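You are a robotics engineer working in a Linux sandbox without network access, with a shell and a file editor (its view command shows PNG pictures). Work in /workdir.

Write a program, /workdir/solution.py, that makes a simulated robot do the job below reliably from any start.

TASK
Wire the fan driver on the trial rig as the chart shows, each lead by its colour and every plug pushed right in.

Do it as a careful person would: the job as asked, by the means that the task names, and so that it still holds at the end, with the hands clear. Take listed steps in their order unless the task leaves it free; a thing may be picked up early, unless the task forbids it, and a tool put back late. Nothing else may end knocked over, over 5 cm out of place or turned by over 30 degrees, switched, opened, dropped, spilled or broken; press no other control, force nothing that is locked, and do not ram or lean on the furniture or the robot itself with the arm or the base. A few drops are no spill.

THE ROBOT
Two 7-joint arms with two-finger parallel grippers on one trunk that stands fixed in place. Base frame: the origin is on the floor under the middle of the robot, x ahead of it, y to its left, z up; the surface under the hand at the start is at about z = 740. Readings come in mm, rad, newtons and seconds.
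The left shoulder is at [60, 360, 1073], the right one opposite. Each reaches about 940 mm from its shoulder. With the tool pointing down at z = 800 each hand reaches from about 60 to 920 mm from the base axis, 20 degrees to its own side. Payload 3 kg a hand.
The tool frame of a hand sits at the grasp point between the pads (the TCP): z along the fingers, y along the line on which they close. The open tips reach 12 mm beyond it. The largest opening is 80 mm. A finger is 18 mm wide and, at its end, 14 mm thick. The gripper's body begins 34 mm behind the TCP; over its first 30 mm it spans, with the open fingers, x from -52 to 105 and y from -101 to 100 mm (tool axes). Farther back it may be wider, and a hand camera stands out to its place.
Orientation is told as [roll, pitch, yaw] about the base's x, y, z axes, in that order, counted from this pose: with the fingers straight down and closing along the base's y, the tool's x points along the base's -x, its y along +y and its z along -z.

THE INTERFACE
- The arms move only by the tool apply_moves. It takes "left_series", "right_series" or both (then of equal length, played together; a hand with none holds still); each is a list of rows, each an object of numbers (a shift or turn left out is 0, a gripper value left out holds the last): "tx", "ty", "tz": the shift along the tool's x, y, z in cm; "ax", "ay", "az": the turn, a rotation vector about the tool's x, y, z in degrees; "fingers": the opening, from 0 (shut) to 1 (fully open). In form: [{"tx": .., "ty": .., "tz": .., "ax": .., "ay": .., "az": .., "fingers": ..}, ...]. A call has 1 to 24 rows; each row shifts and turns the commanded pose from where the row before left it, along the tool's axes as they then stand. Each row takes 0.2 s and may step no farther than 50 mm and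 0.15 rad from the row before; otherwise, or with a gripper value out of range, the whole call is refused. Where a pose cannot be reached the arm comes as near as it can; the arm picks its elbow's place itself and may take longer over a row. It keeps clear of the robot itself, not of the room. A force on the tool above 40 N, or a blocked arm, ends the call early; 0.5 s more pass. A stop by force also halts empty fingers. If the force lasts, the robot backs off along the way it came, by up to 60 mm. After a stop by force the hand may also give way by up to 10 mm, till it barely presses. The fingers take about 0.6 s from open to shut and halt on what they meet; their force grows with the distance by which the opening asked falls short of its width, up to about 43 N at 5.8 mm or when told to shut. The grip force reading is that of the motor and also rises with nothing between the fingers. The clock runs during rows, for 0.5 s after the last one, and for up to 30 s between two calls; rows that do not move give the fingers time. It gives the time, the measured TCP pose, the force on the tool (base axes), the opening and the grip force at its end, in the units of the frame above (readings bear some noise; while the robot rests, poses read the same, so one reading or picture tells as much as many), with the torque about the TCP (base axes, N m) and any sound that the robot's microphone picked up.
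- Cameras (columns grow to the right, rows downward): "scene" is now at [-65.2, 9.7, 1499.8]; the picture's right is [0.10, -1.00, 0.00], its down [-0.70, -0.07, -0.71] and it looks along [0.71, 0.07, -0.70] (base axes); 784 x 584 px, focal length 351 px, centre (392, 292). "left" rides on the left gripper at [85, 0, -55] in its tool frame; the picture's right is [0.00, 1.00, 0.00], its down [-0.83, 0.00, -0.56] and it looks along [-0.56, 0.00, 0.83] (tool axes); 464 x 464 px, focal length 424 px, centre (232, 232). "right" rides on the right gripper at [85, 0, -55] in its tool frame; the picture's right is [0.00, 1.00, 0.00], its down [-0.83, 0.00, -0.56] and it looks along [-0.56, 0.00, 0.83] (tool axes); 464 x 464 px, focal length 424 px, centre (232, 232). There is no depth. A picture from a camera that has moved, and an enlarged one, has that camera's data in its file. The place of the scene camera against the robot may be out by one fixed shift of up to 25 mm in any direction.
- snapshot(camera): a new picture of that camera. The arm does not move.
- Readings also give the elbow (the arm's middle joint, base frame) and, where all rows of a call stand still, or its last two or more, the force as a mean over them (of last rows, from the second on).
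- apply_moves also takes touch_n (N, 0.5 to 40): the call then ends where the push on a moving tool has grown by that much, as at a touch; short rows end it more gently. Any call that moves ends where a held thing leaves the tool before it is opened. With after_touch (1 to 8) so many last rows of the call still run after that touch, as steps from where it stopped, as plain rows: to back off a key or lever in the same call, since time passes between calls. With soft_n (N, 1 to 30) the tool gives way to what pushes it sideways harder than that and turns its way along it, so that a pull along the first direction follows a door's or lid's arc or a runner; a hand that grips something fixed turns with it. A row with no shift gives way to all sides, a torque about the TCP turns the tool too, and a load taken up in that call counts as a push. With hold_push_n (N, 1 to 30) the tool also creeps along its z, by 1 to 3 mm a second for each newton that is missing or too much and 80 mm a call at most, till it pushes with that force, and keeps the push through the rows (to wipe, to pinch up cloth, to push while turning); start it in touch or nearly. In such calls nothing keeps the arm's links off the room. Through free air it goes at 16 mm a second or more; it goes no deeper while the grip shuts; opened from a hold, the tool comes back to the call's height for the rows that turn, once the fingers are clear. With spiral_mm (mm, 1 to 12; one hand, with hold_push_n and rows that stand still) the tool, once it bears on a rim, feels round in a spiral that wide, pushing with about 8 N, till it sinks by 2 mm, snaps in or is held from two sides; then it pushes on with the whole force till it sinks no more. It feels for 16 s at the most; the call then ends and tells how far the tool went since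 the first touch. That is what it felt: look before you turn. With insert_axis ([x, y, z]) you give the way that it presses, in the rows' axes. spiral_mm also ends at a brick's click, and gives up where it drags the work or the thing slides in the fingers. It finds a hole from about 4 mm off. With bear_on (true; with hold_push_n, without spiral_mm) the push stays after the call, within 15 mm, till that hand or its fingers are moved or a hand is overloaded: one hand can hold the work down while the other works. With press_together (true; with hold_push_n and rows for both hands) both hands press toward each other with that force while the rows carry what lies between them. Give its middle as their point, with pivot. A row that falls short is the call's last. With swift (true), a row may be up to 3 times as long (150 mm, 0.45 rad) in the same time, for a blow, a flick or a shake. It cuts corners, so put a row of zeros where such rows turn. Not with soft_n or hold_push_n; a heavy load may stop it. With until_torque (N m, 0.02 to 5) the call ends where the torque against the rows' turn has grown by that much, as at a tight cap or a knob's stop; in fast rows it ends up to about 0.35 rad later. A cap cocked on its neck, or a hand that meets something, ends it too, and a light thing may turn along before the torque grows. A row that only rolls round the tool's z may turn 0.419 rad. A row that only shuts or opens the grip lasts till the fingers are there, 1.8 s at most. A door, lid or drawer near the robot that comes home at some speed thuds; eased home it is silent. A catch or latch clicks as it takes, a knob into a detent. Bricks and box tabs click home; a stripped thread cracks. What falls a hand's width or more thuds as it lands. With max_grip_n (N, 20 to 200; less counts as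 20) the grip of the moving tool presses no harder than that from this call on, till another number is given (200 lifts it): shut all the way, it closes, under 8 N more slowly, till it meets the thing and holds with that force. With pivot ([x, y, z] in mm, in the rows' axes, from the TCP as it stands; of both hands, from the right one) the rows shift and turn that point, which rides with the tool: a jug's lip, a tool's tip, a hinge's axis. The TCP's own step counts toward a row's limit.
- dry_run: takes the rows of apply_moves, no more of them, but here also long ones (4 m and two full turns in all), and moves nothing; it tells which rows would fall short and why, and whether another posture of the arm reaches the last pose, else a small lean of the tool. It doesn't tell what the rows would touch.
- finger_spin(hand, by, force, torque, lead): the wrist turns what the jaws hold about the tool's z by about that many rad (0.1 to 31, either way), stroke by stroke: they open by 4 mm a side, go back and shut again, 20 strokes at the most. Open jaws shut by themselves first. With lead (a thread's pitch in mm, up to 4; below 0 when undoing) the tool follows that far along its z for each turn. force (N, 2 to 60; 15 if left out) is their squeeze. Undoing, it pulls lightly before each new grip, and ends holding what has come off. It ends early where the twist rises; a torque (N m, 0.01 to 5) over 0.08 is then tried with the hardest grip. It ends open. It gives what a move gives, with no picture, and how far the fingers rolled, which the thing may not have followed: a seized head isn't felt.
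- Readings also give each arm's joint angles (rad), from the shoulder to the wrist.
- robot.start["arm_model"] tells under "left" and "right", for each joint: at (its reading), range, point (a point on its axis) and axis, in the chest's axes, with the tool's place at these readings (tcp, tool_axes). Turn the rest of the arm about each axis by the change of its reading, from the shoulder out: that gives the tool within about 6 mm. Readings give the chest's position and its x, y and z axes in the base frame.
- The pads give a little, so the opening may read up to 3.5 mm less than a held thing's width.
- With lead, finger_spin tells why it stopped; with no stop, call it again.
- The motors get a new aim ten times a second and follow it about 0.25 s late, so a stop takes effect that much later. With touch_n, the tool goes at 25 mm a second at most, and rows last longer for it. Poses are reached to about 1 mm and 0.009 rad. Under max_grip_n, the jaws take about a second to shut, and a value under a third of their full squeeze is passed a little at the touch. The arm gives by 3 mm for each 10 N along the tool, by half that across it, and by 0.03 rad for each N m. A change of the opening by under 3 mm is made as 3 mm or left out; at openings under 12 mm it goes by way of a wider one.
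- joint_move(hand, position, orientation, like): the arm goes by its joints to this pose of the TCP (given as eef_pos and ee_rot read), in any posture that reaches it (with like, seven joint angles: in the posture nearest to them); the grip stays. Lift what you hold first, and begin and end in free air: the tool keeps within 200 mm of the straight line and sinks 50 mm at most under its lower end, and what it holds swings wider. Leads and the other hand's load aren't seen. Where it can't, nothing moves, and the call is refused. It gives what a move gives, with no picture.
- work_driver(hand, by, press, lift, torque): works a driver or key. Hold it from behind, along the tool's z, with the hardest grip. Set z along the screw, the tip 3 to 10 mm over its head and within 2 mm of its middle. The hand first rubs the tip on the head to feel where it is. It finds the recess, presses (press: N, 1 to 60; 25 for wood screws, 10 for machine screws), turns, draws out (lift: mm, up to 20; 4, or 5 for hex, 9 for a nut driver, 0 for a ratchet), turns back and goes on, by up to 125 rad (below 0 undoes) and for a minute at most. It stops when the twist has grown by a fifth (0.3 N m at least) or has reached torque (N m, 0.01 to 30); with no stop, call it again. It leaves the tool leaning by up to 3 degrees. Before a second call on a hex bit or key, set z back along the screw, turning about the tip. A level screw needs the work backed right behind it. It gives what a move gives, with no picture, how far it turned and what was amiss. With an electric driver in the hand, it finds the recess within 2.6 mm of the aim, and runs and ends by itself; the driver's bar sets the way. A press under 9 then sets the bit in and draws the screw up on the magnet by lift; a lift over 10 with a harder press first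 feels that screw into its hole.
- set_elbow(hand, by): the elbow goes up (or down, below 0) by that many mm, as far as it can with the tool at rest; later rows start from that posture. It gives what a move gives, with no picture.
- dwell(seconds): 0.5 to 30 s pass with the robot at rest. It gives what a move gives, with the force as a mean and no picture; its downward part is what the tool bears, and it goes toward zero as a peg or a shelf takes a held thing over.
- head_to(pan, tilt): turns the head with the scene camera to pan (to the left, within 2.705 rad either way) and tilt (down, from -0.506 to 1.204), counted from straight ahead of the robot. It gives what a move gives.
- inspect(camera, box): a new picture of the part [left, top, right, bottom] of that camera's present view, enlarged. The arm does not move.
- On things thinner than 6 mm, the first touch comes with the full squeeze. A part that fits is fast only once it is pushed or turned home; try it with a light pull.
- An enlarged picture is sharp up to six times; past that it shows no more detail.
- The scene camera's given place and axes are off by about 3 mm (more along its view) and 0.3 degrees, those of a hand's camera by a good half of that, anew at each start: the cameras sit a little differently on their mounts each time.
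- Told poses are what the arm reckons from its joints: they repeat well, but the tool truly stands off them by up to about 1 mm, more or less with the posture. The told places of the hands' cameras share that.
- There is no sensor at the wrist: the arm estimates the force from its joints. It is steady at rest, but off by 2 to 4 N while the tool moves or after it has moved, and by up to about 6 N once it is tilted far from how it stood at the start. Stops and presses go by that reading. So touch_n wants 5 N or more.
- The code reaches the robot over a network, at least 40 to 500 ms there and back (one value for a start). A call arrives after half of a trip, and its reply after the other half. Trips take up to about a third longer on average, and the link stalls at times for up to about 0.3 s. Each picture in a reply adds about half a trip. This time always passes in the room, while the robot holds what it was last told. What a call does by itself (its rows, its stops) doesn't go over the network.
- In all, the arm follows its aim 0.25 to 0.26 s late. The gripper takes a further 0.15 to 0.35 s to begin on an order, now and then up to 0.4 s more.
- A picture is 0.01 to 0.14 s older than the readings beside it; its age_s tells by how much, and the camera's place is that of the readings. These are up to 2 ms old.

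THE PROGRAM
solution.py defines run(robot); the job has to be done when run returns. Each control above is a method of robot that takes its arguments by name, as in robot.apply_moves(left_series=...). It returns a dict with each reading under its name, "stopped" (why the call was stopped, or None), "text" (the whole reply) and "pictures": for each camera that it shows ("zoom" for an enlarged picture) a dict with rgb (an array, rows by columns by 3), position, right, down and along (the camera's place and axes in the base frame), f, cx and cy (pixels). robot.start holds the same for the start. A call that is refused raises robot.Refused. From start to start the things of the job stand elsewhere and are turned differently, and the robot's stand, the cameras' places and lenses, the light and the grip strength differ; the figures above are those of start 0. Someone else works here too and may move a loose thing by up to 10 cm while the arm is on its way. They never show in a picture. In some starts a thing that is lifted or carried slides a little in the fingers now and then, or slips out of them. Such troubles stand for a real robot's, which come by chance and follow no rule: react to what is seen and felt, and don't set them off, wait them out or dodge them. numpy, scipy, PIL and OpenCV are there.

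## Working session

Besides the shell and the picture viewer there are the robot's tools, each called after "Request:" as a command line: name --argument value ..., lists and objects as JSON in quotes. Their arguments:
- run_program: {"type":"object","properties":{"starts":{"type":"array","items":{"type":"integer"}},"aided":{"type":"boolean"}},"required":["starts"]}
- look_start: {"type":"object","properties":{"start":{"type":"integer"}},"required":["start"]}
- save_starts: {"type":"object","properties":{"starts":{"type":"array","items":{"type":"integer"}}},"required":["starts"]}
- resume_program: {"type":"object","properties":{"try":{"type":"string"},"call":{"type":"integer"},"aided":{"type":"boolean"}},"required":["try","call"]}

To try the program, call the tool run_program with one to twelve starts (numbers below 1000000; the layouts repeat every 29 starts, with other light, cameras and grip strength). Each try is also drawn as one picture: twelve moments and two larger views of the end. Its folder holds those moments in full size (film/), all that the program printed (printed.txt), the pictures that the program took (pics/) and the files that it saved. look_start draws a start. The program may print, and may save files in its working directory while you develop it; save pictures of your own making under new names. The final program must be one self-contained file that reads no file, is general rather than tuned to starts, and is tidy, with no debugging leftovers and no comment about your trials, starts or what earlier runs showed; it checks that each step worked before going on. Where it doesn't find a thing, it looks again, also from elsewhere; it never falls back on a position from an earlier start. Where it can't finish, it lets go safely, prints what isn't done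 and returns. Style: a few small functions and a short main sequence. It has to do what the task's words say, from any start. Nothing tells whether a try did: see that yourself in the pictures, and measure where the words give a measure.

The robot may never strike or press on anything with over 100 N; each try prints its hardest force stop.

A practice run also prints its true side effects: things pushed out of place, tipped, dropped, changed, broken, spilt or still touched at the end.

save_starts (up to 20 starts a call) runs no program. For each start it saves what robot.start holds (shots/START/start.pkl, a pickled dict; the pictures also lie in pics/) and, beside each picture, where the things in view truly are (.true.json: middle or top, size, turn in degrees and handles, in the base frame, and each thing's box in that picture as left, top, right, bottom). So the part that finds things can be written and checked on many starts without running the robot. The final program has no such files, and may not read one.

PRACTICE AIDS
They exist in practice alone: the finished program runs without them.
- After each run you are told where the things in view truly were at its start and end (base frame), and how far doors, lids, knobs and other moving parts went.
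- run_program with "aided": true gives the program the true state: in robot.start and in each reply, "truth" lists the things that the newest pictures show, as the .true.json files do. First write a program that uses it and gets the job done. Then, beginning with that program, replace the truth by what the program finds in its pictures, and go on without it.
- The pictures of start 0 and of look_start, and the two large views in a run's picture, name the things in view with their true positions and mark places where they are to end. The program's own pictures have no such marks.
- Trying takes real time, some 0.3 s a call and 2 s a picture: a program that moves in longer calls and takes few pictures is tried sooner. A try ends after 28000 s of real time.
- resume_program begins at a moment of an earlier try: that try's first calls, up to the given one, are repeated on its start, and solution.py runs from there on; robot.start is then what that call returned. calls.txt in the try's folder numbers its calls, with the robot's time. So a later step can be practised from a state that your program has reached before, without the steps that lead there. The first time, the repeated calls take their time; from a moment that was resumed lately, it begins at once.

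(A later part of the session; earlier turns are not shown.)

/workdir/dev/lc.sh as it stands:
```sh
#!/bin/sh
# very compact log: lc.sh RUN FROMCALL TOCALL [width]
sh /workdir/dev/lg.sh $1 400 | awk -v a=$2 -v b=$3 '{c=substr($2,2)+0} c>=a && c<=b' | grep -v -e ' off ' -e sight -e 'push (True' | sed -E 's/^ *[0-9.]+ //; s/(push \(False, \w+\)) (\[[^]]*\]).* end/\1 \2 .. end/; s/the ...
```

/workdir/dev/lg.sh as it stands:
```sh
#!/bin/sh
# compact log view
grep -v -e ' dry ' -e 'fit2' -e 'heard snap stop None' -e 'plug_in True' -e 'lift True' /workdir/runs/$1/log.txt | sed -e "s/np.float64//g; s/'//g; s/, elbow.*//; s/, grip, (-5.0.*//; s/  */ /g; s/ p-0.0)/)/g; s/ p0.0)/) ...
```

Request:
run_program --starts '[20,21,22,17,19,10]' --aided true

```text
start 20: the program ran to its end; ended at 622 s after 496 calls; force stops 5, the hardest at 63 N; side effects: none; picture: runs/021_start20/film.png
truly, at the start (base frame, mm): red lead middle [650.0, 107.0, 743.0]; red plug middle [659.0, 364.0, 747.0], turned 177.0 degrees; red plug middle [642.0, -149.0, 747.0], turned -1.0 degrees; blue lead middle [600.0, -119.0, 743.0]; blue plug middle [600.0, 97.0, 747.0], turned 172.0 degrees; blue plug middle [600.0, -336.0, 747.0], turned 5.0 degrees; green lead middle [555.0, 106.0, 743.0]; green plug middle [604.0, 352.0, 747.0], turned 168.0 degrees; green plug middle [525.0, -143.0, 747.0], turned -2.0 degrees; yellow lead middle [499.0, -139.0, 743.0]; yellow plug middle [433.0, 154.0, 747.0], turned 13.0 degrees; yellow plug middle [563.0, -434.0, 747.0], turned -168.0 degrees
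truly, at the end (base frame, mm): red lead middle [579.0, 150.0, 756.0]; red plug middle [695.0, 304.0, 774.0], turned 93.0 degrees; red plug middle [696.0, 28.0, 774.0], turned 81.0 degrees; blue lead middle [609.0, -88.0, 758.0]; blue plug middle [696.0, -27.0, 774.0], turned -88.0 degrees; green lead middle [583.0, 49.0, 753.0]; green plug middle [696.0, 185.0, 774.0], turned 84.0 degrees; yellow lead middle [575.0, -123.0, 755.0]; yellow plug middle [696.0, 81.0, 774.0], turned -90.0 degrees; yellow plug middle [696.0, -310.0, 774.0], turned -94.0 degrees
jobs 16 laid 7 takefail 0 press 2 noclick 2 pins 1 pulls 0 closefail 0 infail 0 stops 5 clock 621 real 917

start 21: the program ran to its end; ended at 671 s after 378 calls; force stops 0; side effects: none; picture: runs/021_start21/film.png
truly, at the start (base frame, mm): red lead middle [689.0, -16.0, 743.0]; red plug middle [678.0, 239.0, 747.0], turned 178.0 degrees; red plug middle [706.0, -272.0, 747.0], turned 5.0 degrees; blue lead middle [669.0, 58.0, 743.0]; blue plug middle [664.0, 271.0, 747.0], turned -8.0 degrees; blue plug middle [717.0, -152.0, 747.0], turned -146.0 degrees; green lead middle [597.0, 134.0, 743.0]; green plug middle [622.0, 385.0, 747.0], turned 174.0 degrees; green plug middle [575.0, -116.0, 747.0], turned -5.0 degrees; yellow lead middle [510.0, 37.0, 743.0]; yellow plug middle [484.0, 338.0, 747.0], turned 5.0 degrees; yellow plug middle [534.0, -263.0, 747.0], turned -176.0 degrees
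truly, at the end (base frame, mm): red lead middle [645.0, 188.0, 755.0]; red plug middle [746.0, 355.0, 774.0], turned -81.0 degrees; red plug middle [746.0, 77.0, 774.0], turned -91.0 degrees; blue lead middle [661.0, -15.0, 753.0]; blue plug middle [746.0, 23.0, 774.0], turned -89.0 degrees; blue plug middle [746.0, -140.0, 773.0], turned -91.0 degrees; green lead middle [636.0, 120.0, 755.0]; green plug middle [746.0, 235.0, 774.0], turned -86.0 degrees; green plug middle [746.0, -31.0, 774.0], turned 93.0 degrees; yellow lead middle [622.0, -65.0, 753.0]; yellow plug middle [746.0, 131.0, 774.0], turned -89.0 degrees; yellow plug middle [746.0, -260.0, 774.0], turned -96.0 degrees
jobs 12 laid 4 takefail 0 press 0 noclick 0 pins 0 pulls 0 closefail 0 infail 0 stops 1 clock 668 real 848

start 22: the program ran to its end; ended at 699 s after 497 calls; force stops 0; side effects: none; picture: runs/021_start22/film.png
truly, at the start (base frame, mm): red lead middle [652.0, 213.0, 744.0]; red plug middle [658.0, 469.0, 747.0], turned 178.0 degrees; red plug middle [660.0, -43.0, 747.0], turned 1.0 degrees; blue lead middle [627.0, -71.0, 743.0]; blue plug middle [675.0, 139.0, 747.0], turned -9.0 degrees; blue plug middle [566.0, -278.0, 747.0], turned 163.0 degrees; green lead middle [581.0, 40.0, 743.0]; green plug middle [536.0, 286.0, 747.0], turned -170.0 degrees; green plug middle [649.0, -199.0, 747.0], turned 25.0 degrees; yellow lead middle [566.0, 123.0, 743.0]; yellow plug middle [570.0, 424.0, 747.0], turned 0.0 degrees; yellow plug middle [559.0, -178.0, 747.0], turned 179.0 degrees
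truly, at the end (base frame, mm): red lead middle [604.0, 227.0, 753.0]; red plug middle [696.0, 405.0, 774.0], turned 89.0 degrees; red plug middle [696.0, 127.0, 774.0], turned -93.0 degrees; blue lead middle [620.0, 14.0, 756.0]; blue plug middle [696.0, 73.0, 774.0], turned -90.0 degrees; blue plug middle [696.0, -90.0, 774.0], turned 91.0 degrees; green lead middle [602.0, 130.0, 755.0]; green plug middle [696.0, 285.0, 774.0], turned 89.0 degrees; green plug middle [696.0, 19.0, 774.0], turned 92.0 degrees; yellow lead middle [589.0, -4.0, 751.0]; yellow plug middle [696.0, 181.0, 774.0], turned -91.0 degrees; yellow plug middle [696.0, -210.0, 774.0], turned 95.0 degrees
jobs 18 laid 10 takefail 0 press 0 noclick 0 pins 0 pulls 0 closefail 0 infail 1 stops 3 clock 698 real 1250

start 17: the program ran to its end; ended at 580 s after 431 calls; force stops 0; side effects: none; picture: runs/021_start17/film.png
truly, at the start (base frame, mm): red lead middle [655.0, 78.0, 743.0]; red plug middle [641.0, 334.0, 747.0], turned -178.0 degrees; red plug middle [670.0, -177.0, 747.0], turned 4.0 degrees; blue lead middle [643.0, -89.0, 743.0]; blue plug middle [666.0, 126.0, 747.0], turned -21.0 degrees; blue plug middle [623.0, -305.0, 747.0], turned 175.0 degrees; green lead middle [632.0, 175.0, 744.0]; green plug middle [674.0, 423.0, 747.0], turned 173.0 degrees; green plug middle [610.0, -74.0, 747.0], turned 2.0 degrees; yellow lead middle [540.0, 159.0, 743.0]; yellow plug middle [481.0, 454.0, 747.0], turned 12.0 degrees; yellow plug middle [597.0, -137.0, 747.0], turned -168.0 degrees
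truly, at the end (base frame, mm): red lead middle [602.0, 181.0, 754.0]; red plug middle [696.0, 355.0, 774.0], turned 90.0 degrees; red plug middle [696.0, 77.0, 774.0], turned 87.0 degrees; blue lead middle [595.0, -35.0, 754.0]; blue plug middle [696.0, 23.0, 774.0], turned -86.0 degrees; blue plug middle [696.0, -140.0, 774.0], turned -92.0 degrees; green lead middle [588.0, 131.0, 754.0]; green plug middle [696.0, 235.0, 774.0], turned -86.0 degrees; green plug middle [696.0, -31.0, 774.0], turned 99.0 degrees; yellow lead middle [586.0, -38.0, 752.0]; yellow plug middle [696.0, 131.0, 774.0], turned -85.0 degrees; yellow plug middle [696.0, -260.0, 774.0], turned -90.0 degrees
jobs 15 laid 7 takefail 0 press 0 noclick 0 pins 0 pulls 0 closefail 0 infail 0 stops 0 clock 579 real 897

start 19: the program ran to its end; ended at 519 s after 398 calls; force stops 0; side effects: none; picture: runs/021_start19/film.png
truly, at the start (base frame, mm): red lead middle [625.0, 235.0, 743.0]; red plug middle [638.0, 490.0, 747.0], turned 177.0 degrees; red plug middle [598.0, -19.0, 747.0], turned -28.0 degrees; blue lead middle [593.0, 120.0, 743.0]; blue plug middle [549.0, 332.0, 747.0], turned 8.0 degrees; blue plug middle [635.0, -92.0, 747.0], turned -169.0 degrees; green lead middle [523.0, 185.0, 743.0]; green plug middle [499.0, 435.0, 747.0], turned -175.0 degrees; green plug middle [546.0, -65.0, 747.0], turned 5.0 degrees; yellow lead middle [531.0, 205.0, 743.0]; yellow plug middle [592.0, 499.0, 747.0], turned -11.0 degrees; yellow plug middle [469.0, -90.0, 747.0], turned 168.0 degrees
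truly, at the end (base frame, mm): red lead middle [617.0, 264.0, 758.0]; red plug middle [696.0, 454.0, 774.0], turned -88.0 degrees; red plug middle [696.0, 177.0, 774.0], turned -88.0 degrees; blue lead middle [610.0, 80.0, 758.0]; blue plug middle [696.0, 123.0, 774.0], turned -91.0 degrees; blue plug middle [696.0, -40.0, 773.0], turned -91.0 degrees; green lead middle [600.0, 197.0, 754.0]; green plug middle [696.0, 335.0, 774.0], turned -89.0 degrees; green plug middle [696.0, 69.0, 774.0], turned 114.0 degrees; yellow lead middle [595.0, 56.0, 753.0]; yellow plug middle [696.0, 231.0, 774.0], turned -15.0 degrees; yellow plug middle [696.0, -160.0, 774.0], turned 91.0 degrees
jobs 12 laid 4 takefail 0 press 0 noclick 0 pins 0 pulls 0 closefail 0 infail 0 stops 1 clock 518 real 969

start 10: the program ran to its end; ended at 627 s after 484 calls; force stops 0; side effects: none; picture: runs/021_start10/film.png
truly, at the start (base frame, mm): red lead middle [697.0, 47.0, 743.0]; red plug middle [671.0, 302.0, 747.0], turned -175.0 degrees; red plug middle [725.0, -208.0, 747.0], turned 7.0 degrees; blue lead middle [666.0, 95.0, 743.0]; blue plug middle [613.0, 305.0, 747.0], turned -166.0 degrees; blue plug middle [723.0, -114.0, 747.0], turned 9.0 degrees; green lead middle [570.0, 24.0, 743.0]; green plug middle [571.0, 275.0, 747.0], turned 179.0 degrees; green plug middle [569.0, -227.0, 747.0], turned 0.0 degrees; yellow lead middle [541.0, 154.0, 743.0]; yellow plug middle [537.0, 455.0, 747.0], turned 1.0 degrees; yellow plug middle [543.0, -147.0, 747.0], turned 180.0 degrees
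truly, at the end (base frame, mm): red lead middle [663.0, 182.0, 760.0]; red plug middle [746.0, 355.0, 774.0], turned 91.0 degrees; red plug middle [746.0, 77.0, 774.0], turned -88.0 degrees; blue lead middle [659.0, -14.0, 757.0]; blue plug middle [746.0, 23.0, 774.0], turned -88.0 degrees; blue plug middle [746.0, -140.0, 774.0], turned -90.0 degrees; green lead middle [632.0, 98.0, 753.0]; green plug middle [746.0, 235.0, 774.0], turned 82.0 degrees; green plug middle [746.0, -31.0, 774.0], turned -91.0 degrees; yellow lead middle [624.0, -57.0, 752.0]; yellow plug middle [746.0, 131.0, 774.0], turned 72.0 degrees; yellow plug middle [746.0, -260.0, 774.0], turned -132.0 degrees
jobs 16 laid 6 takefail 1 press 1 noclick 1 pins 0 pulls 0 closefail 0 infail 1 stops 1 clock 626 real 981
```

```bash
cd /workdir; sh dev/lg.sh 021_start20 230 | grep -v -e ' close (' -e 'take True' | sed -E 's/^ *[0-9.]+ //' | cut -c1-260 | head -120
```

```text
c13 sight [-18.1 -12.6 0. ]
c20 sight [-20.2 -14.4 -3.4]
c21 RIG True (710.6 -2.1 0.0 y0) shift [ -4.4 -13.4 -13.2]
c22 CHART (red, green, yellow, red, blue, green, blue, yellow)
c25 SURVEY r(-50 363 y88) r(-68 -149 y-91) y(-146 -433 y-78) y(-276 155 y102) g(-106 352 y77) g(-184 -142 y-92) b(-110 -335 y-91) b(-110 97 y89) | in 
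c26 JOB (right, red, (-67.6 -148.6 y-91), socket, None, END0, room 12)
c36 laid (-148.6 -88.1 749.3 y-85 p-0.1) gap 26.1
c42 SURVEY r(-51 378 y98) r(-153 -97 y-95) y(-146 -433 y-78) y(-276 155 y102) g(-106 351 y77) g(-184 -142 y-92) b(-109 -336 y-89) b(-109 97 y89) | in 
c43 JOB (left, red, (-51.4 378.1 y98), socket, None, TOP0, room 20)
c53 laid (-160.9 377.9 747.8 y85 p-0.2) gap 12.6
c59 SURVEY r(-161 375 y85) r(-151 -104 y-109) y(-146 -433 y-78) y(-276 155 y102) g(-106 352 y77) g(-184 -143 y-91) b(-109 -335 y-91) b(-109 97 y88) | in 
c60 JOB (left, blue, (-109.5 97.3 y88), socket, None, TOP0, room -7)
c70 laid (-125.7 82.0 747.6 y85 p-0.2) gap 12.6
c77 SURVEY r(-160 377 y85) r(-148 -113 y-122) y(-146 -433 y-78) y(-276 155 y102) g(-106 352 y77) g(-184 -142 y-92) b(-109 -338 y-103) b(-125 81 y79) | in 
c78 JOB (right, blue, (-109.4 -337.7 y-103), socket, None, TOP0, room 26)
c88 laid (-125.2 -321.9 748.0 y-85) gap 12.6
c95 SURVEY r(-160 377 y85) r(-149 -113 y-119) y(-146 -433 y-78) y(-276 155 y101) g(-106 352 y77) g(-184 -142 y-92) b(-122 -333 y-108) b(-127 80 y78) | in 
c96 JOB (right, green, (-183.7 -142.3 y-92), socket, None, TOP0, room 3)
c106 laid (-258.3 -113.7 748.2 y-85 p-0.1) gap 12.6
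c113 SURVEY r(-160 377 y85) r(-149 -113 y-120) y(-146 -433 y-78) y(-276 155 y102) g(-108 339 y79) g(-256 -116 y-83) b(-128 80 y78) b(-122 -333 y-107) | in 
c114 JOB (right, blue, (-122.2 -333.0 y-107), socket, 6, insert, room 18)
c115 off right [-1.3 -2.7 1. ] ang 0.3 F [-0.9 -0.8 -1.6]
c127 sight [-1. -0.7 0.1]
c127 held (0.0 -1.6 -0.9 y0 p-0.2) score 0.83 true [ -54.4 -217.7 829. ] t90 vs [ -52.1 -220.5 829. ]
c142 push (True, True) [ -37. -189.1 784.6] -34.0/2,-0,0 -31.0/3,1,1 -28.0/2,-0,1 -26.0/8,0,1 -24.1/10,-0,1 -23.2/14,0,2 -20.2/13,1,2* -18.9/17,1,-1 -18.6/25,0,1 -18.7/3,3,-5 end [ -18.7 -188.7 783.4]
c148 SURVEY r(-160 377 y86) r(-149 -113 y-119) y(-146 -433 y-78) y(-276 155 y102) g(-108 339 y78) g(-256 -116 y-83) b(-126 82 y74) | in 6:-0.4,-0.2
c149 JOB (left, green, (-108.4 338.9 y78), socket, 1, insert, room 25)
c162 sight [ 0.9 0.6 -0.1]
c162 held (0.0 -1.8 -0.5 y0 p1.1) score 0.95 true [-54. 156.3 830. ] t90 vs [-52.3 154.4 829.5]
c176 push (True, True) [-34.8 186.6 782.9] -31.8/-1,1,-0 -28.4/-1,-0,1 -26.4/1,1,-0 -24.5/5,0,2 -22.7/7,0,-0 -19.5/6,1,0* -19.1/15,1,4 -19.0/25,2,5 -19.1/0,-2,-3 end [-19.1 187. 782.4]
c182 SURVEY r(-159 378 y84) r(-147 -114 y-117) y(-146 -433 y-77) y(-276 155 y102) g(-262 -131 y-83) b(-128 82 y73) | in 1:-0.5,0.2 6:-0.2,-0.0
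c183 JOB (left, red, (-159.4 377.6 y84), socket, 0, insert, room 99)
c196 sight [0.4 1.2 0.3]
c196 held (0.0 -1.4 -1.2 y-0 p-0.1) score 1.05 true [-53.6 276.3 829. ] t90 vs [-52.1 275. 828.9]
c210 push (True, True) [-34.8 306.6 783.9] -31.9/-1,-0,-0 -29.0/0,1,-1 -26.5/-0,0,-0 -25.1/3,-0,-0 -22.9/8,2,4 -20.6/11,1,-0 -18.5/10,1,1* -17.8/17,2,2 -17.9/-2,3,-5 end [-17.9 306.9 783.6]
c216 SURVEY r(-144 -107 y-106) y(-146 -433 y-78) y(-277 155 y102) g(-262 -131 y-83) b(-132 86 y65) | in 0:-0.0,0.3 1:-0.8,0.1 6:-0.4,-0.2
c217 JOB (right, yellow, (-146.1 -433.4 y-78), socket, 7, insert, room 99)
c221 off right [-1.2 -1.3 1.8] ang 0.1 F [-1.3 1.2 1.5]
c230 sight [-0. -0.8 -0.9]
c230 held (-0.0 -2.0 -1.6 y-0 p0.6) score 1.09 true [ -52.8 -337.7 829. ] t90 vs [ -52.1 -340.1 829.4]
c253 push (False, True) [ -35.5 -308.3 784. ] -32.8/1,1,1 -30.0/2,1,1 -28.1/7,0,1 -26.9/9,-1,3 -25.3/14,1,5 -24.4/18,-3,2 -23.8/27,-2,2 -23.7/28,-2,-0 -23.1/29,-1,2 -22.9/30,1,1 -22.8/30,-1,-0 -22.4/31,-1,3 -22.4/27,1,1 -21
c253 PRESS
c269 push (True, False) [ -48.3 -308.8 779.9] -46.1/2,-1,2 -44.4/6,-1,1 -44.2/14,0,3 -43.9/20,0,3 -43.3/29,0,4 -43.3/28,1,1 -43.2/26,0,3 -43.0/29,2,2 -41.0/24,1,3* -41.0/28,1,6 -41.5/8,0,-0 end [ -41.5 -309.5 781.6]
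c275 SURVEY r(-144 -107 y-106) y(-278 156 y101) g(-262 -131 y-83) b(-132 86 y64) | in 0:-0.1,0.3 1:-0.6,0.3 6:-0.3,-0.1 7:-0.6,-0.5
c276 JOB (right, red, (-144.3 -106.9 y-106), socket, 3, insert, room 20)
c289 sight [-0. -0.3 0.4]
c289 held (0.0 -1.9 -1.1 y-0 p1.8) score 1.01 true [-53.6 0.3 830. ] t88 vs [-52.5 -2.2 830.2]
c304 push (True, True) [-36.6 28.3 783.7] -33.4/2,2,1 -30.2/2,0,1 -27.9/4,0,2 -26.5/10,-1,2 -25.5/13,-2,2 -24.5/19,-3,2 -23.6/25,-2,2 -20.9/19,4,-1* -19.6/24,-0,-1 -19.7/1,7,-5 end [-19.7 28.3 783.9]
c311 SURVEY y(-278 156 y102) g(-262 -131 y-83) b(-140 92 y67) | in 0:-0.4,0.1 1:-0.5,0.1 3:0.1,-0.3 6:-0.2,-0.2 7:-0.6,-0.3
c312 JOB (right, green, (-262.0 -131.1 y-83), socket, 5, insert, room 10)
c323 off right [-2.1 2.2 0.2] ang 0.4 F [-2.4 -0.1 0. ]
c325 sight [-0.3 -0. 1.1]
c325 held (0.0 -1.8 -0.3 y0 p0.6) score 0.98 true [ -53. -107.7 828. ] t90 vs [ -53.1 -109.8 829.2]
c328 off right [-1.8 2.1 0.3] ang 0.3 F [-2.6 1.4 2.2]
c338 push (True, True) [-36.3 -79.5 783.7] -33.0/1,0,-2 -30.0/3,1,1 -28.7/7,-0,2 -26.6/9,-1,2 -25.5/17,-2,3 -21.9/17,-1,1* -21.2/22,-2,3 -21.3/4,3,-2 end [-21.3 -79.1 783.9]
c345 SURVEY y(-278 156 y102) b(-140 93 y66) | in 0:-0.2,0.1 1:-0.5,0.2 3:0.0,-0.1 5:-0.4,0.1 6:-0.2,-0.1 7:-0.7,-0.4
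c346 JOB (left, yellow, (-277.6 156.3 y102), socket, 2, insert, room 60)
c359 sight [ 0.3 -0. -0.2]
c359 held (0.0 -1.8 -1.4 y0 p-1.6) score 1.06 true [-55.4 52.3 830. ] t90 vs [-53.6 50.7 829.3]
c373 push (True, True) [-34.2 82.4 784. ] -31.9/-1,1,-0 -28.9/-2,2,0 -26.4/1,1,-1 -24.6/3,2,-0 -23.6/9,1,1 -22.2/14,3,1 -19.1/14,3,0* -17.6/19,2,1 -17.7/-6,-3,-6 end [-17.7 82.8 783.9]
c380 SURVEY b(-140 93 y67) | in 0:-0.3,0.1 1:-0.7,0.1 2:-0.1,-0.0 3:-0.0,-0.0 5:-0.5,0.2 6:-0.4,-0.1 7:-0.6,-0.1
c382 JOB (left, blue, (-139.7 92.9 y67), socket, None, PIN1, room -7 COVERED)
c391 !! apply_moves heard None stop stopped in row 6 (left hand): the force on the tool passed its limit at 60 N (the readings are from after the stop); the commanded pose is n
c391 off left [51.7 56.2 56.9] ang 7.5 F [ 3.9 6.4 -2.5]
c391 laid (-184.3 59.7 823.5 y78 p-1.0) gap 4.0
c392 !! apply_moves heard thud stop None
c393 !! apply_moves heard None stop stopped in row 4 (left hand): the force on the tool passed its limit at 63 N (the readings are from after the stop); the commanded pose is n
c393 off left [ 17.7 9.5 -139.4] ang 1.3 F [ 8.2 4.8 -5.1]
c394 !! apply_moves heard None stop stopped in row 3 (left hand): the force on the tool passed its limit at 55 N (the readings are from after the stop); the commanded pose is n
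c394 off left [ 99.8 -366.4 -167.3] ang 88.2 F [ 15.8 -8.6 -13. ]
c395 !! joint_move heard None stop stopped (left hand): the force on the tool passed its limit at 50 N (the readings are from after the stop); the commanded pose is now the me
c408 SURVEY b(-231 99 y111) | in 0:-0.6,-0.7 1:-0.3,1.2 2:0.1,-0.0 3:-1.4,-1.0 5:-0.3,0.1 6:-0.2,-0.2 7:-0.8,0.0
c411 JOB (left, blue, (-230.5 98.7 y111), socket, None, END1, room -6)
c421 !! apply_moves heard None stop stopped in row 7 (left hand): the force on the tool passed its limit at 40 N (the readings are from after the stop); the commanded pose is n
c421 laid (-244.1 69.5 749.4 y85) gap 26.1
c428 SURVEY b(-250 73 y99) | in 0:-0.6,-0.7 1:-0.6,0.2 2:-0.2,-0.1 3:-1.7,-1.0 5:-0.5,0.1 6:-0.4,-0.0 7:-0.7,-0.0
c429 JOB (left, red, (-14.7 26.0 774.0 y0), socket, 3, press, room 25)
c433 PRESS
c455 push (False, False) [-46.7 26.2 781.2] -43.8/-2,-0,-1 -41.3/-1,4,-1 -40.9/6,5,1 -40.5/14,5,1 -39.9/21,6,1 -39.3/22,5,1 -39.1/25,4,-0 -39.0/26,2,2 -38.9/26,3,0 -39.2/26,2,1 -39.2/29,3,2 -39.1/26,2,1 -39.2/25,-0,1 -39.1/
c461 SURVEY b(-252 74 y102) | in 0:-0.9,-0.5 1:-0.5,0.1 2:-0.1,-0.1 3:-0.0,1.1 5:-0.4,0.2 6:-0.2,-0.0 7:-0.8,-0.0
c462 JOB (left, blue, (-251.8 74.2 y102), socket, 4, insert, room 20)
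c463 off left [ 1.2 -0.9 -2.3] ang 0.4 F [ 0.8 0.5 -1.7]
c475 sight [-1.6 0.1 0.7]
c475 held (-0.0 -1.7 0.1 y-0 p0.1) score 1.02 true [-50.8 -53.7 829. ] t90 vs [-50.2 -55.6 829. ]
c489 push (True, True) [-36.7 -24.5 782.7] -33.3/-1,1,-2 -30.5/-0,-2,-1 -28.4/2,0,-0 -26.6/7,3,1 -25.7/11,3,1 -24.3/18,4,1 -21.4/13,2,0* -20.2/20,5,-0 -20.3/7,1,-3 end [-20.3 -25.2 782.2]
c496 SURVEY | in 0:-1.0,-0.4 1:-0.7,0.1 2:-0.4,-0.1 3:-0.4,1.1 4:-0.4,-0.0 5:-0.4,0.2 6:-0.4,-0.0 7:-0.7,0.1
c496 JOB None
```

View /workdir/runs/021_start20/film.png

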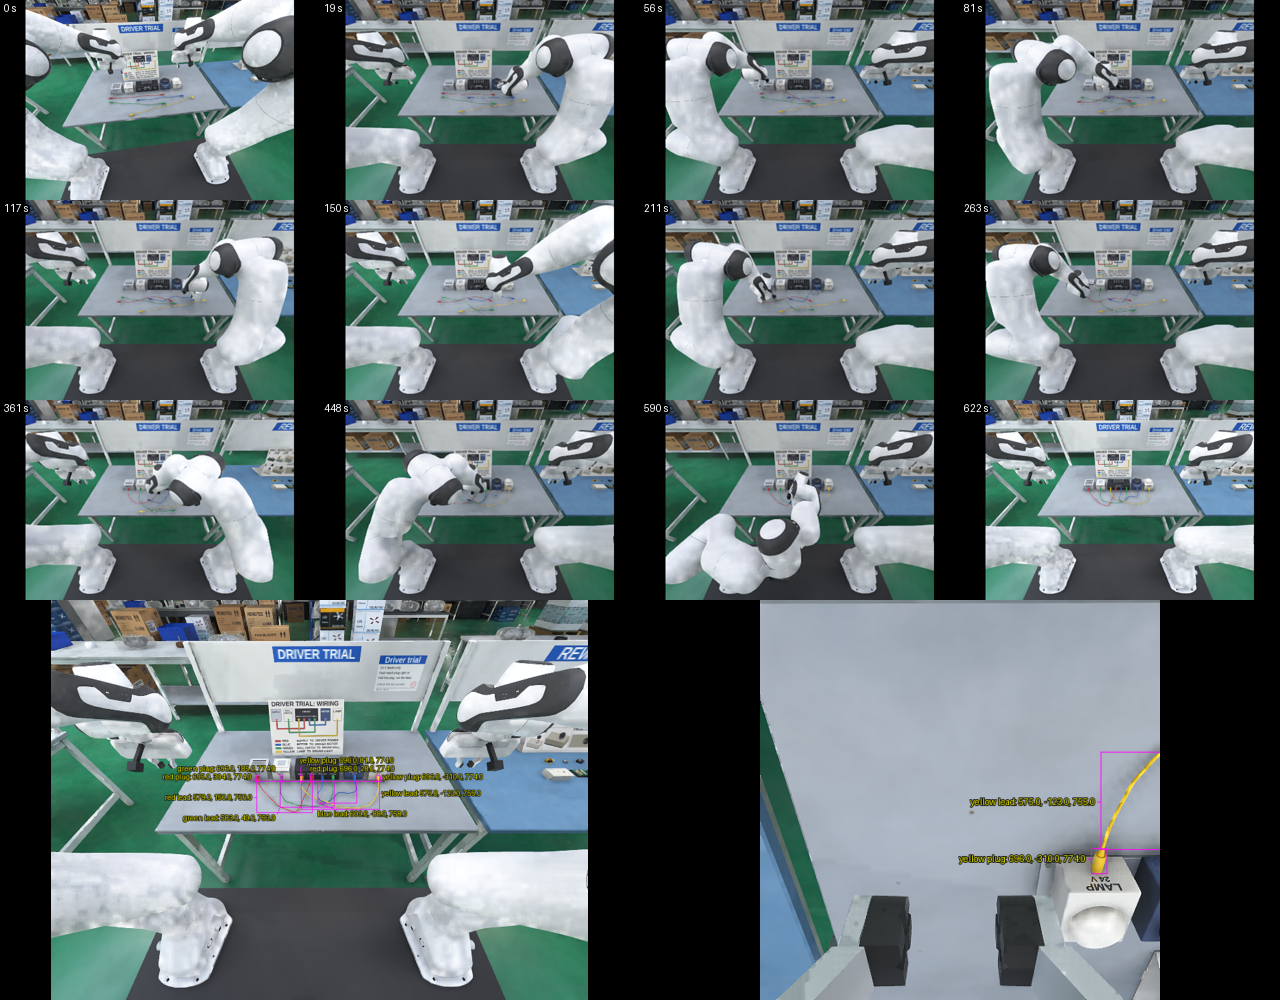

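```bash
cd /workdir/dev; cat t30.py; cat ld.py; python3 t30.py 021_start20 -140 90 311 345 380 384 408 428
```

```text
import sys
from ld import *
P=load(sys.argv[1]); x0,y0=float(sys.argv[2]),float(sys.argv[3]); ims=[]
for c in map(int,sys.argv[4:]):
    c=max(k for k in P if k<=c)
    if P[c]['camera']=='scene':
        cs=[k for k,p in P.items() if p['camera']=='scene' and c-2<=k<=c]
        im=flatten([view(P[k]) for k in cs],(x0,y0,LYING_Z),FROM_ABOVE,(400,300),1).rgb.copy()
    else: im=cv2.resize(view(P[c]).rgb,(400,400))[:300].copy()
    cv2.putText(im,str(c),(5,20),0,0.7,(255,0,255),2); ims.append(im)
while len(ims)%4: ims.append(ims[0]*0)
Image.fromarray(np.vstack([np.hstack(ims[k:k+4]) for k in range(0,len(ims),4)])).save('a.png')
import sys,pickle,time,glob,os; sys.path.insert(0,'/workdir/dev')
from core import *
import core
from v import tile
from PIL import Image
np.set_printoptions(precision=1,suppress=True,linewidth=200)
def load(run):
    run=glob.glob(f'/workdir/runs/{run}*')[0] if not os.path.isdir(f'/workdir/runs/{run}') else f'/workdir/runs/{run}'
    P=pickle.load(open(run+'/pics.pkl','rb'))
    F=sorted(glob.glob(run+'/pics/*.png'),key=lambda f:int(os.path.basename(f).split('_')[0]))[-len(P):]
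    assert len(F)==len(P),(len(F),len(P))
    for p,f in zip(P,F): p['file']=f
    return {p['call']:p for p in P}
def view(p):
    return View(np.array(Image.open(p['file']).convert('RGB')),**p['view'])
def PP(m): return '(%.1f %.1f %.1f y%.1f p%.1f)' % (*m[:3, 3], yaw_of(m), np.degrees(-np.arcsin(m[2, 0])))
def draw(v,T,col=(255,255,255),im=None):
    im=v.rgb.copy() if im is None else im
    turn=np.arange(32)*np.pi/16
    for x in(-13,13):
        r=v.project(apply(T,np.c_[np.full(32,x),7*np.cos(turn),7*np.sin(turn)]))
        cv2.polylines(im,[(r*16).astype(np.int32)],True,col,1,cv2.LINE_AA,4)
    return im
def true(p,colour,near):
    ps=[t for t in p['truth'] if t['name']==colour+' plug']
    c=apply(inv(p['frame']),[t['centre'] for t in ps]); k=norm(c-near,axis=1).argmin(); return c[k],ps[k]
```

View /workdir/dev/a.png

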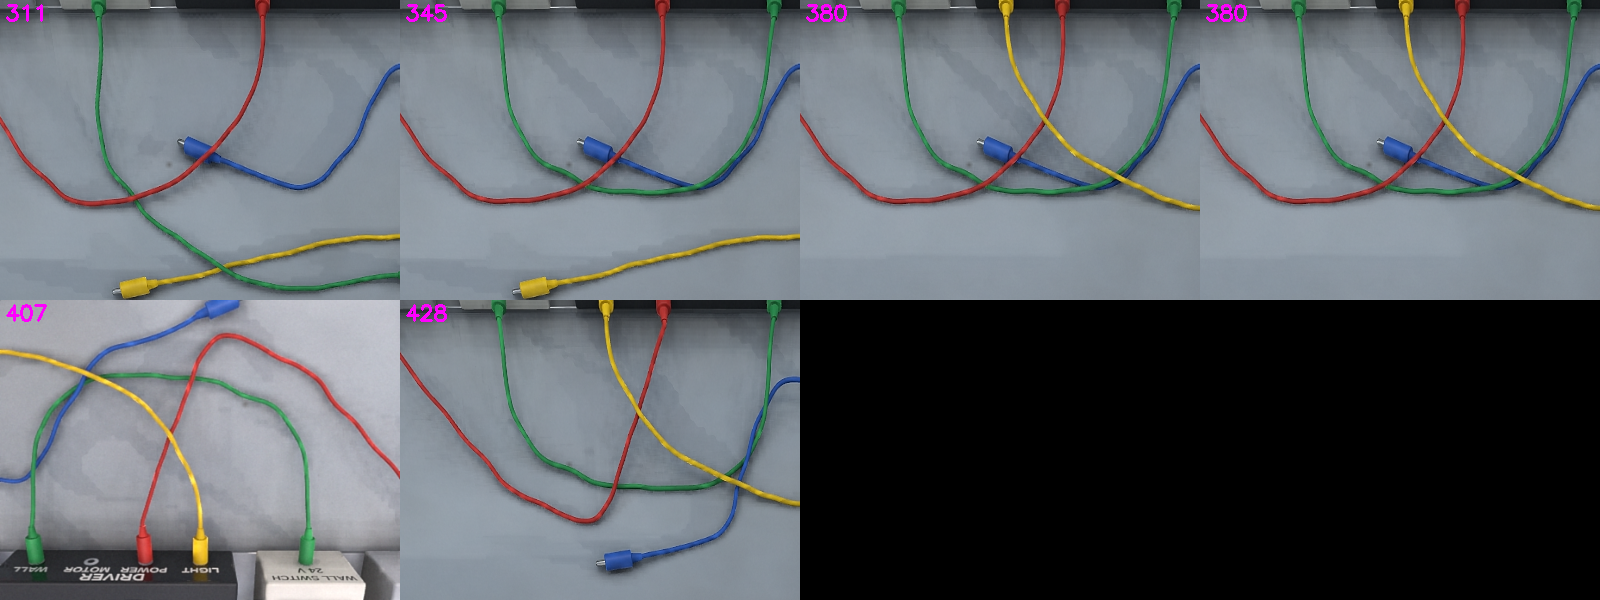

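```bash
cd /workdir/dev; python3 t30.py 021_start20 -140 90 25 42 59 77 113 148 182 216
```

```text
(no output)
```

View /workdir/dev/a.png

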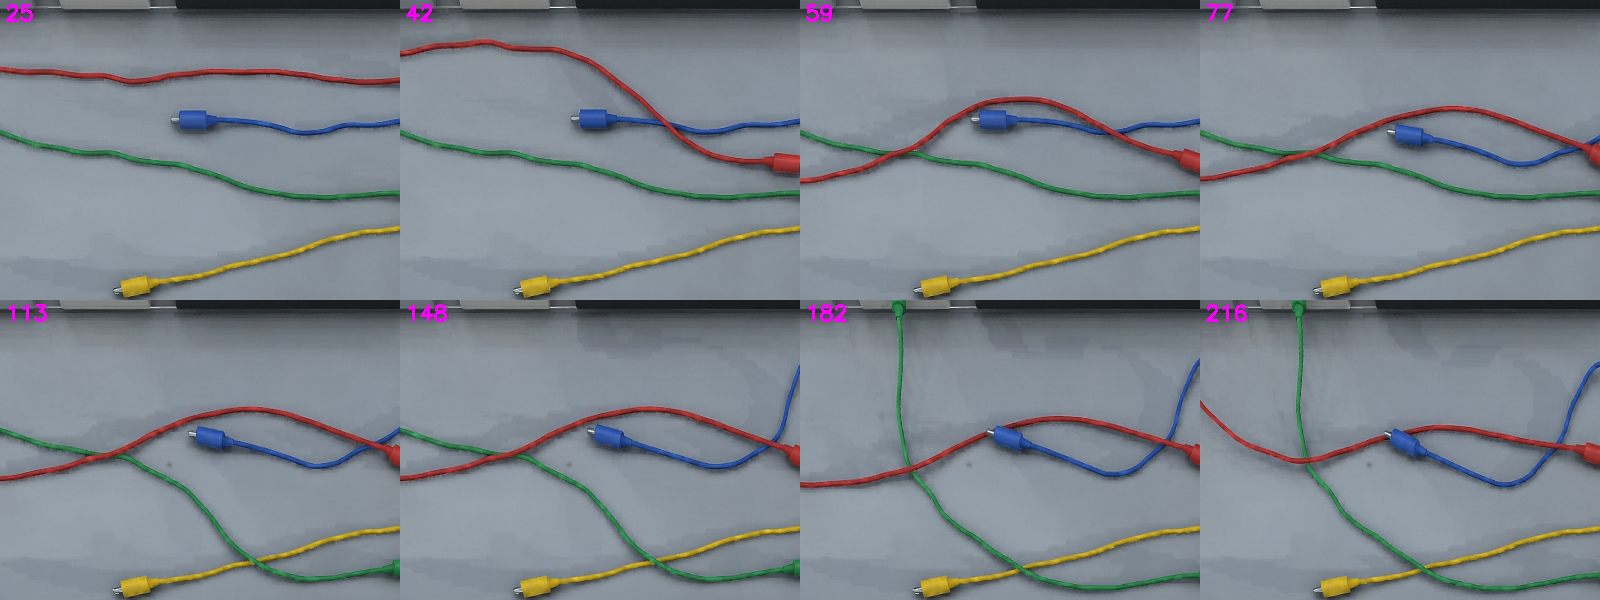

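```bash
cd /workdir; for s in 21 22 17 19 10; do echo == $s; sh dev/lc.sh 021_start$s 0 999 130 | grep -v -e SURVEY -e ' held ' -e RIG -e CHART | sed -E 's/JOB \((left|right), /\1 /; s/ socket, / s/; s/sNone, //' | cut -c1-110; done
```

```text
== 21
c26 right blue, (-41.7 -202.1 y-74) None, END0, room -7)
c36 laid (-124.6 -187.5 749.4 y-85 p0.2) gap 26.0
c44 left blue, (-95.6 239.2 y94) None, END1, room 20)
c54 !!  row 7 (left hand): touch
c54 laid (-209.2 209.8 749.0 y85) gap 26.0
c62 left red, (-81.5 189.0 y89) None, END1, room 48)
c72 laid (-127.9 127.1 748.3 y85 p0.2) gap 26.0
c79 right red, (-52.5 -327.6 y-112) None, END0, room 79)
c89 laid (-149.2 -311.8 749.1 y-85) gap 26.0
c96 right green, (-183.7 -166.2 y-94) 5, insert, room 28)
c131 left blue, (-211.1 219.0 y113) 4, insert, room 22)
c166 left blue, (-129.4 -219.2 y-138) 6, insert, room 8)
c208 right red, (-150.6 -315.9 y-128) 3, insert, room 34)
c243 right yellow, (-225.0 -313.0 y-85) 7, insert, room 99)
c276 left yellow, (-254.6 175.0 y102) 2, insert, room 58)
c311 left red, (-125.1 136.3 y133) 0, insert, room 11)
c345 left green, (-139.9 335.2 y71) 1, insert, room 31)
c378 JOB None
== 22
c26 left blue, (-34.2 39.4 y80) None, END1, room -7)
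c36 laid (-196.9 39.8 749.6 y85 p0.2) gap 26.2
c44 right green, (-60.5 -298.7 y-65) None, END0, room 29)
c54 !!  row 7 (right hand): touch
c54 laid (-209.1 -297.9 748.2 y-85 p0.2) gap 26.2
c62 left red, (-54.0 366.9 y85) None, END1, room 48)
c72 !!  row 7 (left hand): touch
c72 laid (-196.2 353.2 749.5 y85) gap 26.2
c80 right red, (-118.9 -129.6 y-82) None, TOP0, room -8)
c90 laid (-209.3 -114.2 749.4 y-85 p0.1) gap 12.7
c98 left green, (-167.3 173.9 y101) None, TOP0, room -6)
c108 laid (-199.4 159.4 747.9 y85 p0.1) gap 12.7
c116 left green, (-202.3 176.4 y103) 1, insert, room 18)
c150 right yellow, (-149.1 -277.9 y-90) None, TOP0, room -1)
c160 laid (-246.5 -248.0 749.0 y-85 p0.1) gap 12.5
c168 right green, (-179.1 -218.0 y-96) 5, insert, room 9)
c203 right blue, (-95.3 -359.9 y-81) None, END0, room 99)
c213 laid (-125.9 -344.6 748.1 y-85 p0.2) gap 26.2
c221 right red, (-212.6 -128.8 y-112) 3, insert, room 20)
c256 right blue, (-118.1 -350.9 y-108) 6, insert, room 99)
c291 right yellow, (-243.3 -266.7 y-126) 7, insert, room 99)
c326 left red, (-200.4 362.1 y115) 0, insert, room 99)
c360 left yellow, (-133.4 205.0 y90) None, TOP0, room -3)
c370 !!  row 7 (left hand): touch
c370 laid (-209.9 160.7 746.9 y85) gap 12.5
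c377 left yellow, (-214.1 172.5 y92) 2, insert, room 16)
c413 left blue, (-161.0 84.5 y112) None, TOP1, room -8)
c423 laid (-196.3 40.0 749.5 y85 p-0.1) gap 12.7
c430 left blue, (-198.0 58.5 y116) 4, insert, room 14)
c443 plug_in False
c446 laid (-196.8 44.1 749.1 y85 p0.2) gap 13.0
c454 left blue, (-195.0 49.3 y96) 4, insert, room 17)
c497 JOB None
== 17
c26 left blue, (-43.5 75.9 y84) None, END1, room -4)
c36 laid (-209.1 45.4 749.1 y85 p0.1) gap 26.1
c44 right green, (-99.6 -123.2 y-87) None, END0, room 0)
c54 laid (-256.7 -63.2 749.4 y-85 p0.2) gap 26.1
c62 right red, (-40.7 -227.6 y-86) None, END0, room 26)
c72 laid (-172.0 -198.0 749.5 y-85 p-0.1) gap 26.1
c80 left red, (-71.1 275.2 y91) None, END1, room -8)
c90 laid (-124.7 274.4 749.2 y85 p-0.1) gap 26.1
c97 right blue, (-83.7 -340.8 y-92) None, END0, room 99)
c107 laid (-136.5 -342.9 749.4 y-85 p-0.2) gap 26.1
c114 left green, (-37.4 353.1 y61) None, END1, room 76)
c124 laid (-148.6 367.8 748.7 y85 p0.2) gap 26.1
c132 left blue, (-209.3 52.7 y88) 4, insert, room 16)
c167 right green, (-267.1 -80.8 y-78) 5, insert, room 82)
c202 right red, (-179.4 -215.8 y-116) 3, insert, room 19)
c237 left yellow, (-227.4 404.2 y102) 2, insert, room 68)
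c271 right yellow, (-113.7 -185.9 y-78) None, TOP0, room -7)
c281 laid (-196.8 -126.7 747.7 y-85 p-0.2) gap 12.5
c289 right yellow, (-203.8 -142.6 y-115) 7, insert, room 12)
c330 right blue, (-136.0 -348.0 y-83) 6, insert, room 57)
c364 left red, (-115.8 292.0 y97) 0, insert, room 7)
c398 left green, (-143.4 333.3 y65) 1, insert, room 47)
c431 JOB None
== 19
c26 right red, (-110.8 -169.2 y-107) None, TOP0, room -8)
c36 laid (-137.3 -154.2 747.8 y-85 p0.1) gap 12.7
c44 right blue, (-73.7 -241.6 y-77) None, END0, room 48)
c54 laid (-197.7 -256.0 749.0 y-85 p0.1) gap 26.0
c62 left red, (-88.5 342.8 y89) None, END1, room -2)
c72 laid (-173.3 343.1 748.3 y85) gap 26.0
c80 right green, (-163.9 -214.6 y-85) 5, insert, room 5)
c114 right red, (-158.6 -165.3 y-90) 3, insert, room 18)
c149 left yellow, (-116.8 348.5 y79) 2, insert, room 19)
c183 left blue, (-176.7 163.9 y89) None, TOP0, room -8)
c193 !!  row 7 (left hand): touch
c193 laid (-256.7 133.7 748.9 y85 p-0.1) gap 12.7
c200 left blue, (-259.8 146.4 y121) 4, insert, room 3)
c235 left green, (-200.4 236.4 y111) 1, insert, room 31)
c270 left red, (-157.5 300.6 y117) 0, insert, room 99)
c317 right yellow, (-238.2 -241.2 y-94) 7, insert, room 5)
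c353 left blue, (-195.8 -223.9 y-128) 6, insert, room 25)
c398 JOB None
== 10
c26 right blue, (-35.1 -163.9 y-78) None, END0, room -8)
c36 !!  row 7 (right hand): touch
c36 laid (-124.3 -163.4 749.5 y-85 p-0.1) gap 26.2
c43 right red, (-35.5 -257.8 y-84) None, END0, room 72)
c53 laid (-149.3 -243.8 749.1 y-85 p0.1) gap 26.0
c61 left red, (-88.3 246.0 y102) None, END1, room 19)
c67 take False gap 0.0 z 763.7
c76 left red, (-86.0 243.5 y104) None, END5, room 20)
c86 laid (-257.3 198.5 747.9 y85 p0.1) gap 26.2
c94 right red, (-154.2 -250.6 y-96) 3, insert, room 8)
c129 left blue, (-146.7 257.5 y108) 4, insert, room 12)
c165 left red, (-246.6 208.9 y89) 0, insert, room 4)
c199 left green, (-187.6 225.4 y89) 1, insert, room 2)
c233 left yellow, (-220.1 405.0 y90) 2, insert, room 99)
c268 left yellow, (-14.7 81.0 774.0 y0) 2, press, room 17)
c272 PRESS
c295 push (False, False) [-48.3 81.9 781.9] .. end [-36.5 82.5 786.1]
c302 right green, (-187.9 -210.9 y-95) None, END0, room -2)
c312 laid (-162.0 -210.5 748.8 y-85) gap 26.0
c319 right yellow, (-212.3 -225.5 y-81) 7, insert, room 18)
c352 right blue, (-136.6 -136.7 y-79) 6, insert, room 11)
c377 plug_in False
c380 laid (-126.9 -134.8 747.7 y-85 p-0.1) gap 12.8
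c389 right green, (-159.4 -209.8 y-78) None, TOP1, room -8)
c399 laid (-234.3 -165.5 748.5 y-85) gap 12.7
c406 right green, (-241.2 -196.7 y-95) 5, insert, room 33)
c441 right blue, (-132.3 -143.1 y-49) 6, insert, room 11)
c484 JOB None
```

```bash
cd /workdir; sh dev/lg.sh 021_start10 520 | awk '{c=substr($2,2)+0} (c>=59&&c<=78)||(c>=255&&c<=302)||(c>=352&&c<=381)||(c>=441)' | sed -E 's/^ *[0-9.]+ //'; echo; sh dev/lg.sh 021_start22 300 | awk '{c=substr($2,2)+0} (c>=430)' | sed -E 's/^ *[0-9.]+ //'
```

```text
c60 SURVEY r(-88 246 y102) r(-153 -245 y-86) y(-221 405 y90) y(-216 -197 y-89) g(-190 -276 y-90) g(-188 225 y89) b(-129 -165 y-87) b(-147 257 y107) | in 
c61 JOB (left, red, (-88.3 246.0 y102), socket, None, END1, room 19)
c64 close (-90.8 246.7 y101) true [-85.7 246.4 747. ] t90
c66 off left [1. 0.4 2.3] ang 0.3 F [ 1.3 -0.9 1.3]
c67 take False gap 0.0 z 763.7
c74 SURVEY r(-153 -248 y-88) r(-86 243 y104) y(-221 405 y90) y(-216 -196 y-89) g(-190 -276 y-90) g(-188 225 y89) b(-129 -166 y-87) b(-147 257 y108) | in 
c76 JOB (left, red, (-86.0 243.5 y104), socket, None, END5, room 20)
c261 push (True, True) [-38.2 82. 781.7] -35.5/-3,0,0 -32.8/-1,-1,-1 -30.3/1,0,0 -28.1/6,-1,2 -27.3/10,1,3 -25.8/12,1,1 -24.0/15,-0,2 -22.2/19,3,3* -22.1/25,2,4 -22.2/4,-0,-2 end [-22.2 81.7 780.4]
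c267 SURVEY y(-212 -225 y-81) g(-188 -211 y-95) b(-137 -137 y-79) | in 0:-0.5,0.2 1:-0.5,0.2 2:-1.7,-0.0 3:-0.5,0.0 4:0.0,0.5
c268 JOB (left, yellow, (-14.7 81.0 774.0 y0), socket, 2, press, room 17)
c271 close (-17.1 81.8 774.0 y-0) true [-11. 81.3 773. ] t93
c272 PRESS
c295 push (False, False) [-48.3 81.9 781.9] -45.6/-1,-0,1 -42.9/-1,-1,1 -39.6/-0,-1,1 -37.6/2,1,-1 -37.2/9,1,3 -37.0/16,0,2 -36.8/24,1,4 -36.5/25,2,2 -36.5/25,0,2 -36.4/25,3,1 -36.5/23,-0,-2 -36.5/25,2,0 -36.5/24,1,-1 -36.4/26,0,-1 -36.4/28,2,1 -36.4/23,1,-3 -36.4/27,0,0 -36.5/6,-1,-1 end [-36.5 82.5 786.1]
c301 SURVEY y(-212 -225 y-81) g(-188 -211 y-95) b(-137 -137 y-79) | in 0:-0.5,0.2 1:-0.5,0.1 2:-0.5,0.0 3:-0.4,-0.0 4:0.0,0.4
c302 JOB (right, green, (-187.9 -210.9 y-95), socket, None, END0, room -2)
c352 JOB (right, blue, (-136.6 -136.7 y-79), socket, 6, insert, room 11)
c355 close (-136.2 -137.4 y-80) true [-134.4 -136.5 747. ] t90
c356 off right [-1.9 2.4 0.1] ang 0.4 F [-0.1 0.5 -0.6]
c357 off right [-1.9 1.8 0.3] ang 0.4 F [0.5 1.6 0.3]
c358 take True gap 12.8 z 755.9
c359 off right [-1.7 2. 0.1] ang 0.1 F [ 1. 0.9 -1.1]
c360 off right [-2.3 2.5 -0.4] ang 0.2 F [ 0.2 -0.1 0.8]
c363 off right [-1.9 3. -0.4] ang 0.5 F [ 0.7 -0. 0.8]
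c369 off right [-1.8 2.5 -0.2] ang 0.5 F [-0.8 0.8 1.9]
c372 off right [-1.3 2.2 -0.4] ang 0.3 F [-0.7 -1.1 -0.6]
c375 off right [-1.8 3. 0.3] ang 0.4 F [ 0.2 -0.6 1.5]
c377 sight None
c377 plug_in False
c379 off right [-2. 2.1 0.3] ang 0.7 F [-0.7 0.4 0. ]
c380 off right [-1.9 1.9 -0.3] ang 0.2 F [ 0.4 -0.4 0.1]
c380 laid (-126.9 -134.8 747.7 y-85 p-0.1) gap 12.8
c441 JOB (right, blue, (-132.3 -143.1 y-49), socket, 6, insert, room 11)
c444 close (-131.0 -144.7 y-51) true [-130.4 -142.5 747. ] t90
c447 take True gap 13.0 z 754.4
c463 sight [ 2.3 -1. 0.3]
c463 held (-0.0 -1.1 0.6 y-0 p-1.3) score 0.89 true [ -54.5 -176.7 829. ] t90 vs [ -52.1 -177.5 829. ]
c477 push (True, True) [ -32.6 -189.5 782.3] -30.0/0,0,0 -26.6/0,0,-1 -23.8/1,0,-1 -21.4/4,-0,-1 -19.9/8,-1,1 -17.1/10,-2,3 -15.3/11,-1,1* -15.3/19,-2,3 -15.3/-0,2,-2 end [ -15.3 -189.3 781.9]
c484 SURVEY | in 0:-0.6,0.0 1:-0.5,0.1 2:-0.5,-0.0 3:-0.4,-0.0 4:-0.1,0.5 5:-0.4,0.2 6:0.3,0.0 7:-1.0,0.4
c484 JOB None

c430 JOB (left, blue, (-198.0 58.5 y116), socket, 4, insert, room 14)
c433 close (-202.6 59.3 750.2 y89 p16.0) true [-202.3 56.1 752. ] t64
c436 take True gap 13.0 z 761.3
c443 sight [ 2. -1.3 -0.3]
c443 held (0.0 -0.9 -1.3 y-0 p12.7) score 0.97 true [-53.7 -55.5 831. ] t81 vs [-51.2 -55.9 829.5]
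c443 plug_in False
c446 laid (-196.8 44.1 749.1 y85 p0.2) gap 13.0
c453 SURVEY b(-195 49 y96) | in 0:-0.7,0.0 1:-0.5,0.4 2:-0.3,0.3 3:-0.1,-0.0 5:-0.6,0.1 6:-0.2,0.0 7:-0.4,-0.2
c454 JOB (left, blue, (-195.0 49.3 y96), socket, 4, insert, room 17)
c457 close (-198.3 51.0 750.2 y76 p16.0) true [-199.3 47.1 751. ] t67
c460 take True gap 12.7 z 761.4
c476 sight [ 1.6 -1.4 -0. ]
c476 held (0.0 -1.2 -0.7 y0 p6.5) score 1.01 true [-53.5 -14.5 830. ] t84 vs [-51.6 -15.4 830.3]
c490 push (True, True) [-34.6 -27.5 782.6] -31.7/-1,2,0 -28.8/-0,-0,-0 -26.6/3,-1,-1 -24.5/6,1,0 -23.0/10,1,1 -20.9/10,2,-1 -18.6/14,2,2* -18.5/20,1,1 -18.5/1,-3,-4 end [-18.5 -27.1 782.3]
c497 SURVEY | in 0:-0.6,-0.1 1:-0.7,0.2 2:-0.3,0.4 3:-0.4,-0.0 4:-0.7,0.0 5:-0.7,0.0 6:-0.3,0.0 7:-0.7,-0.1
c497 JOB None
```

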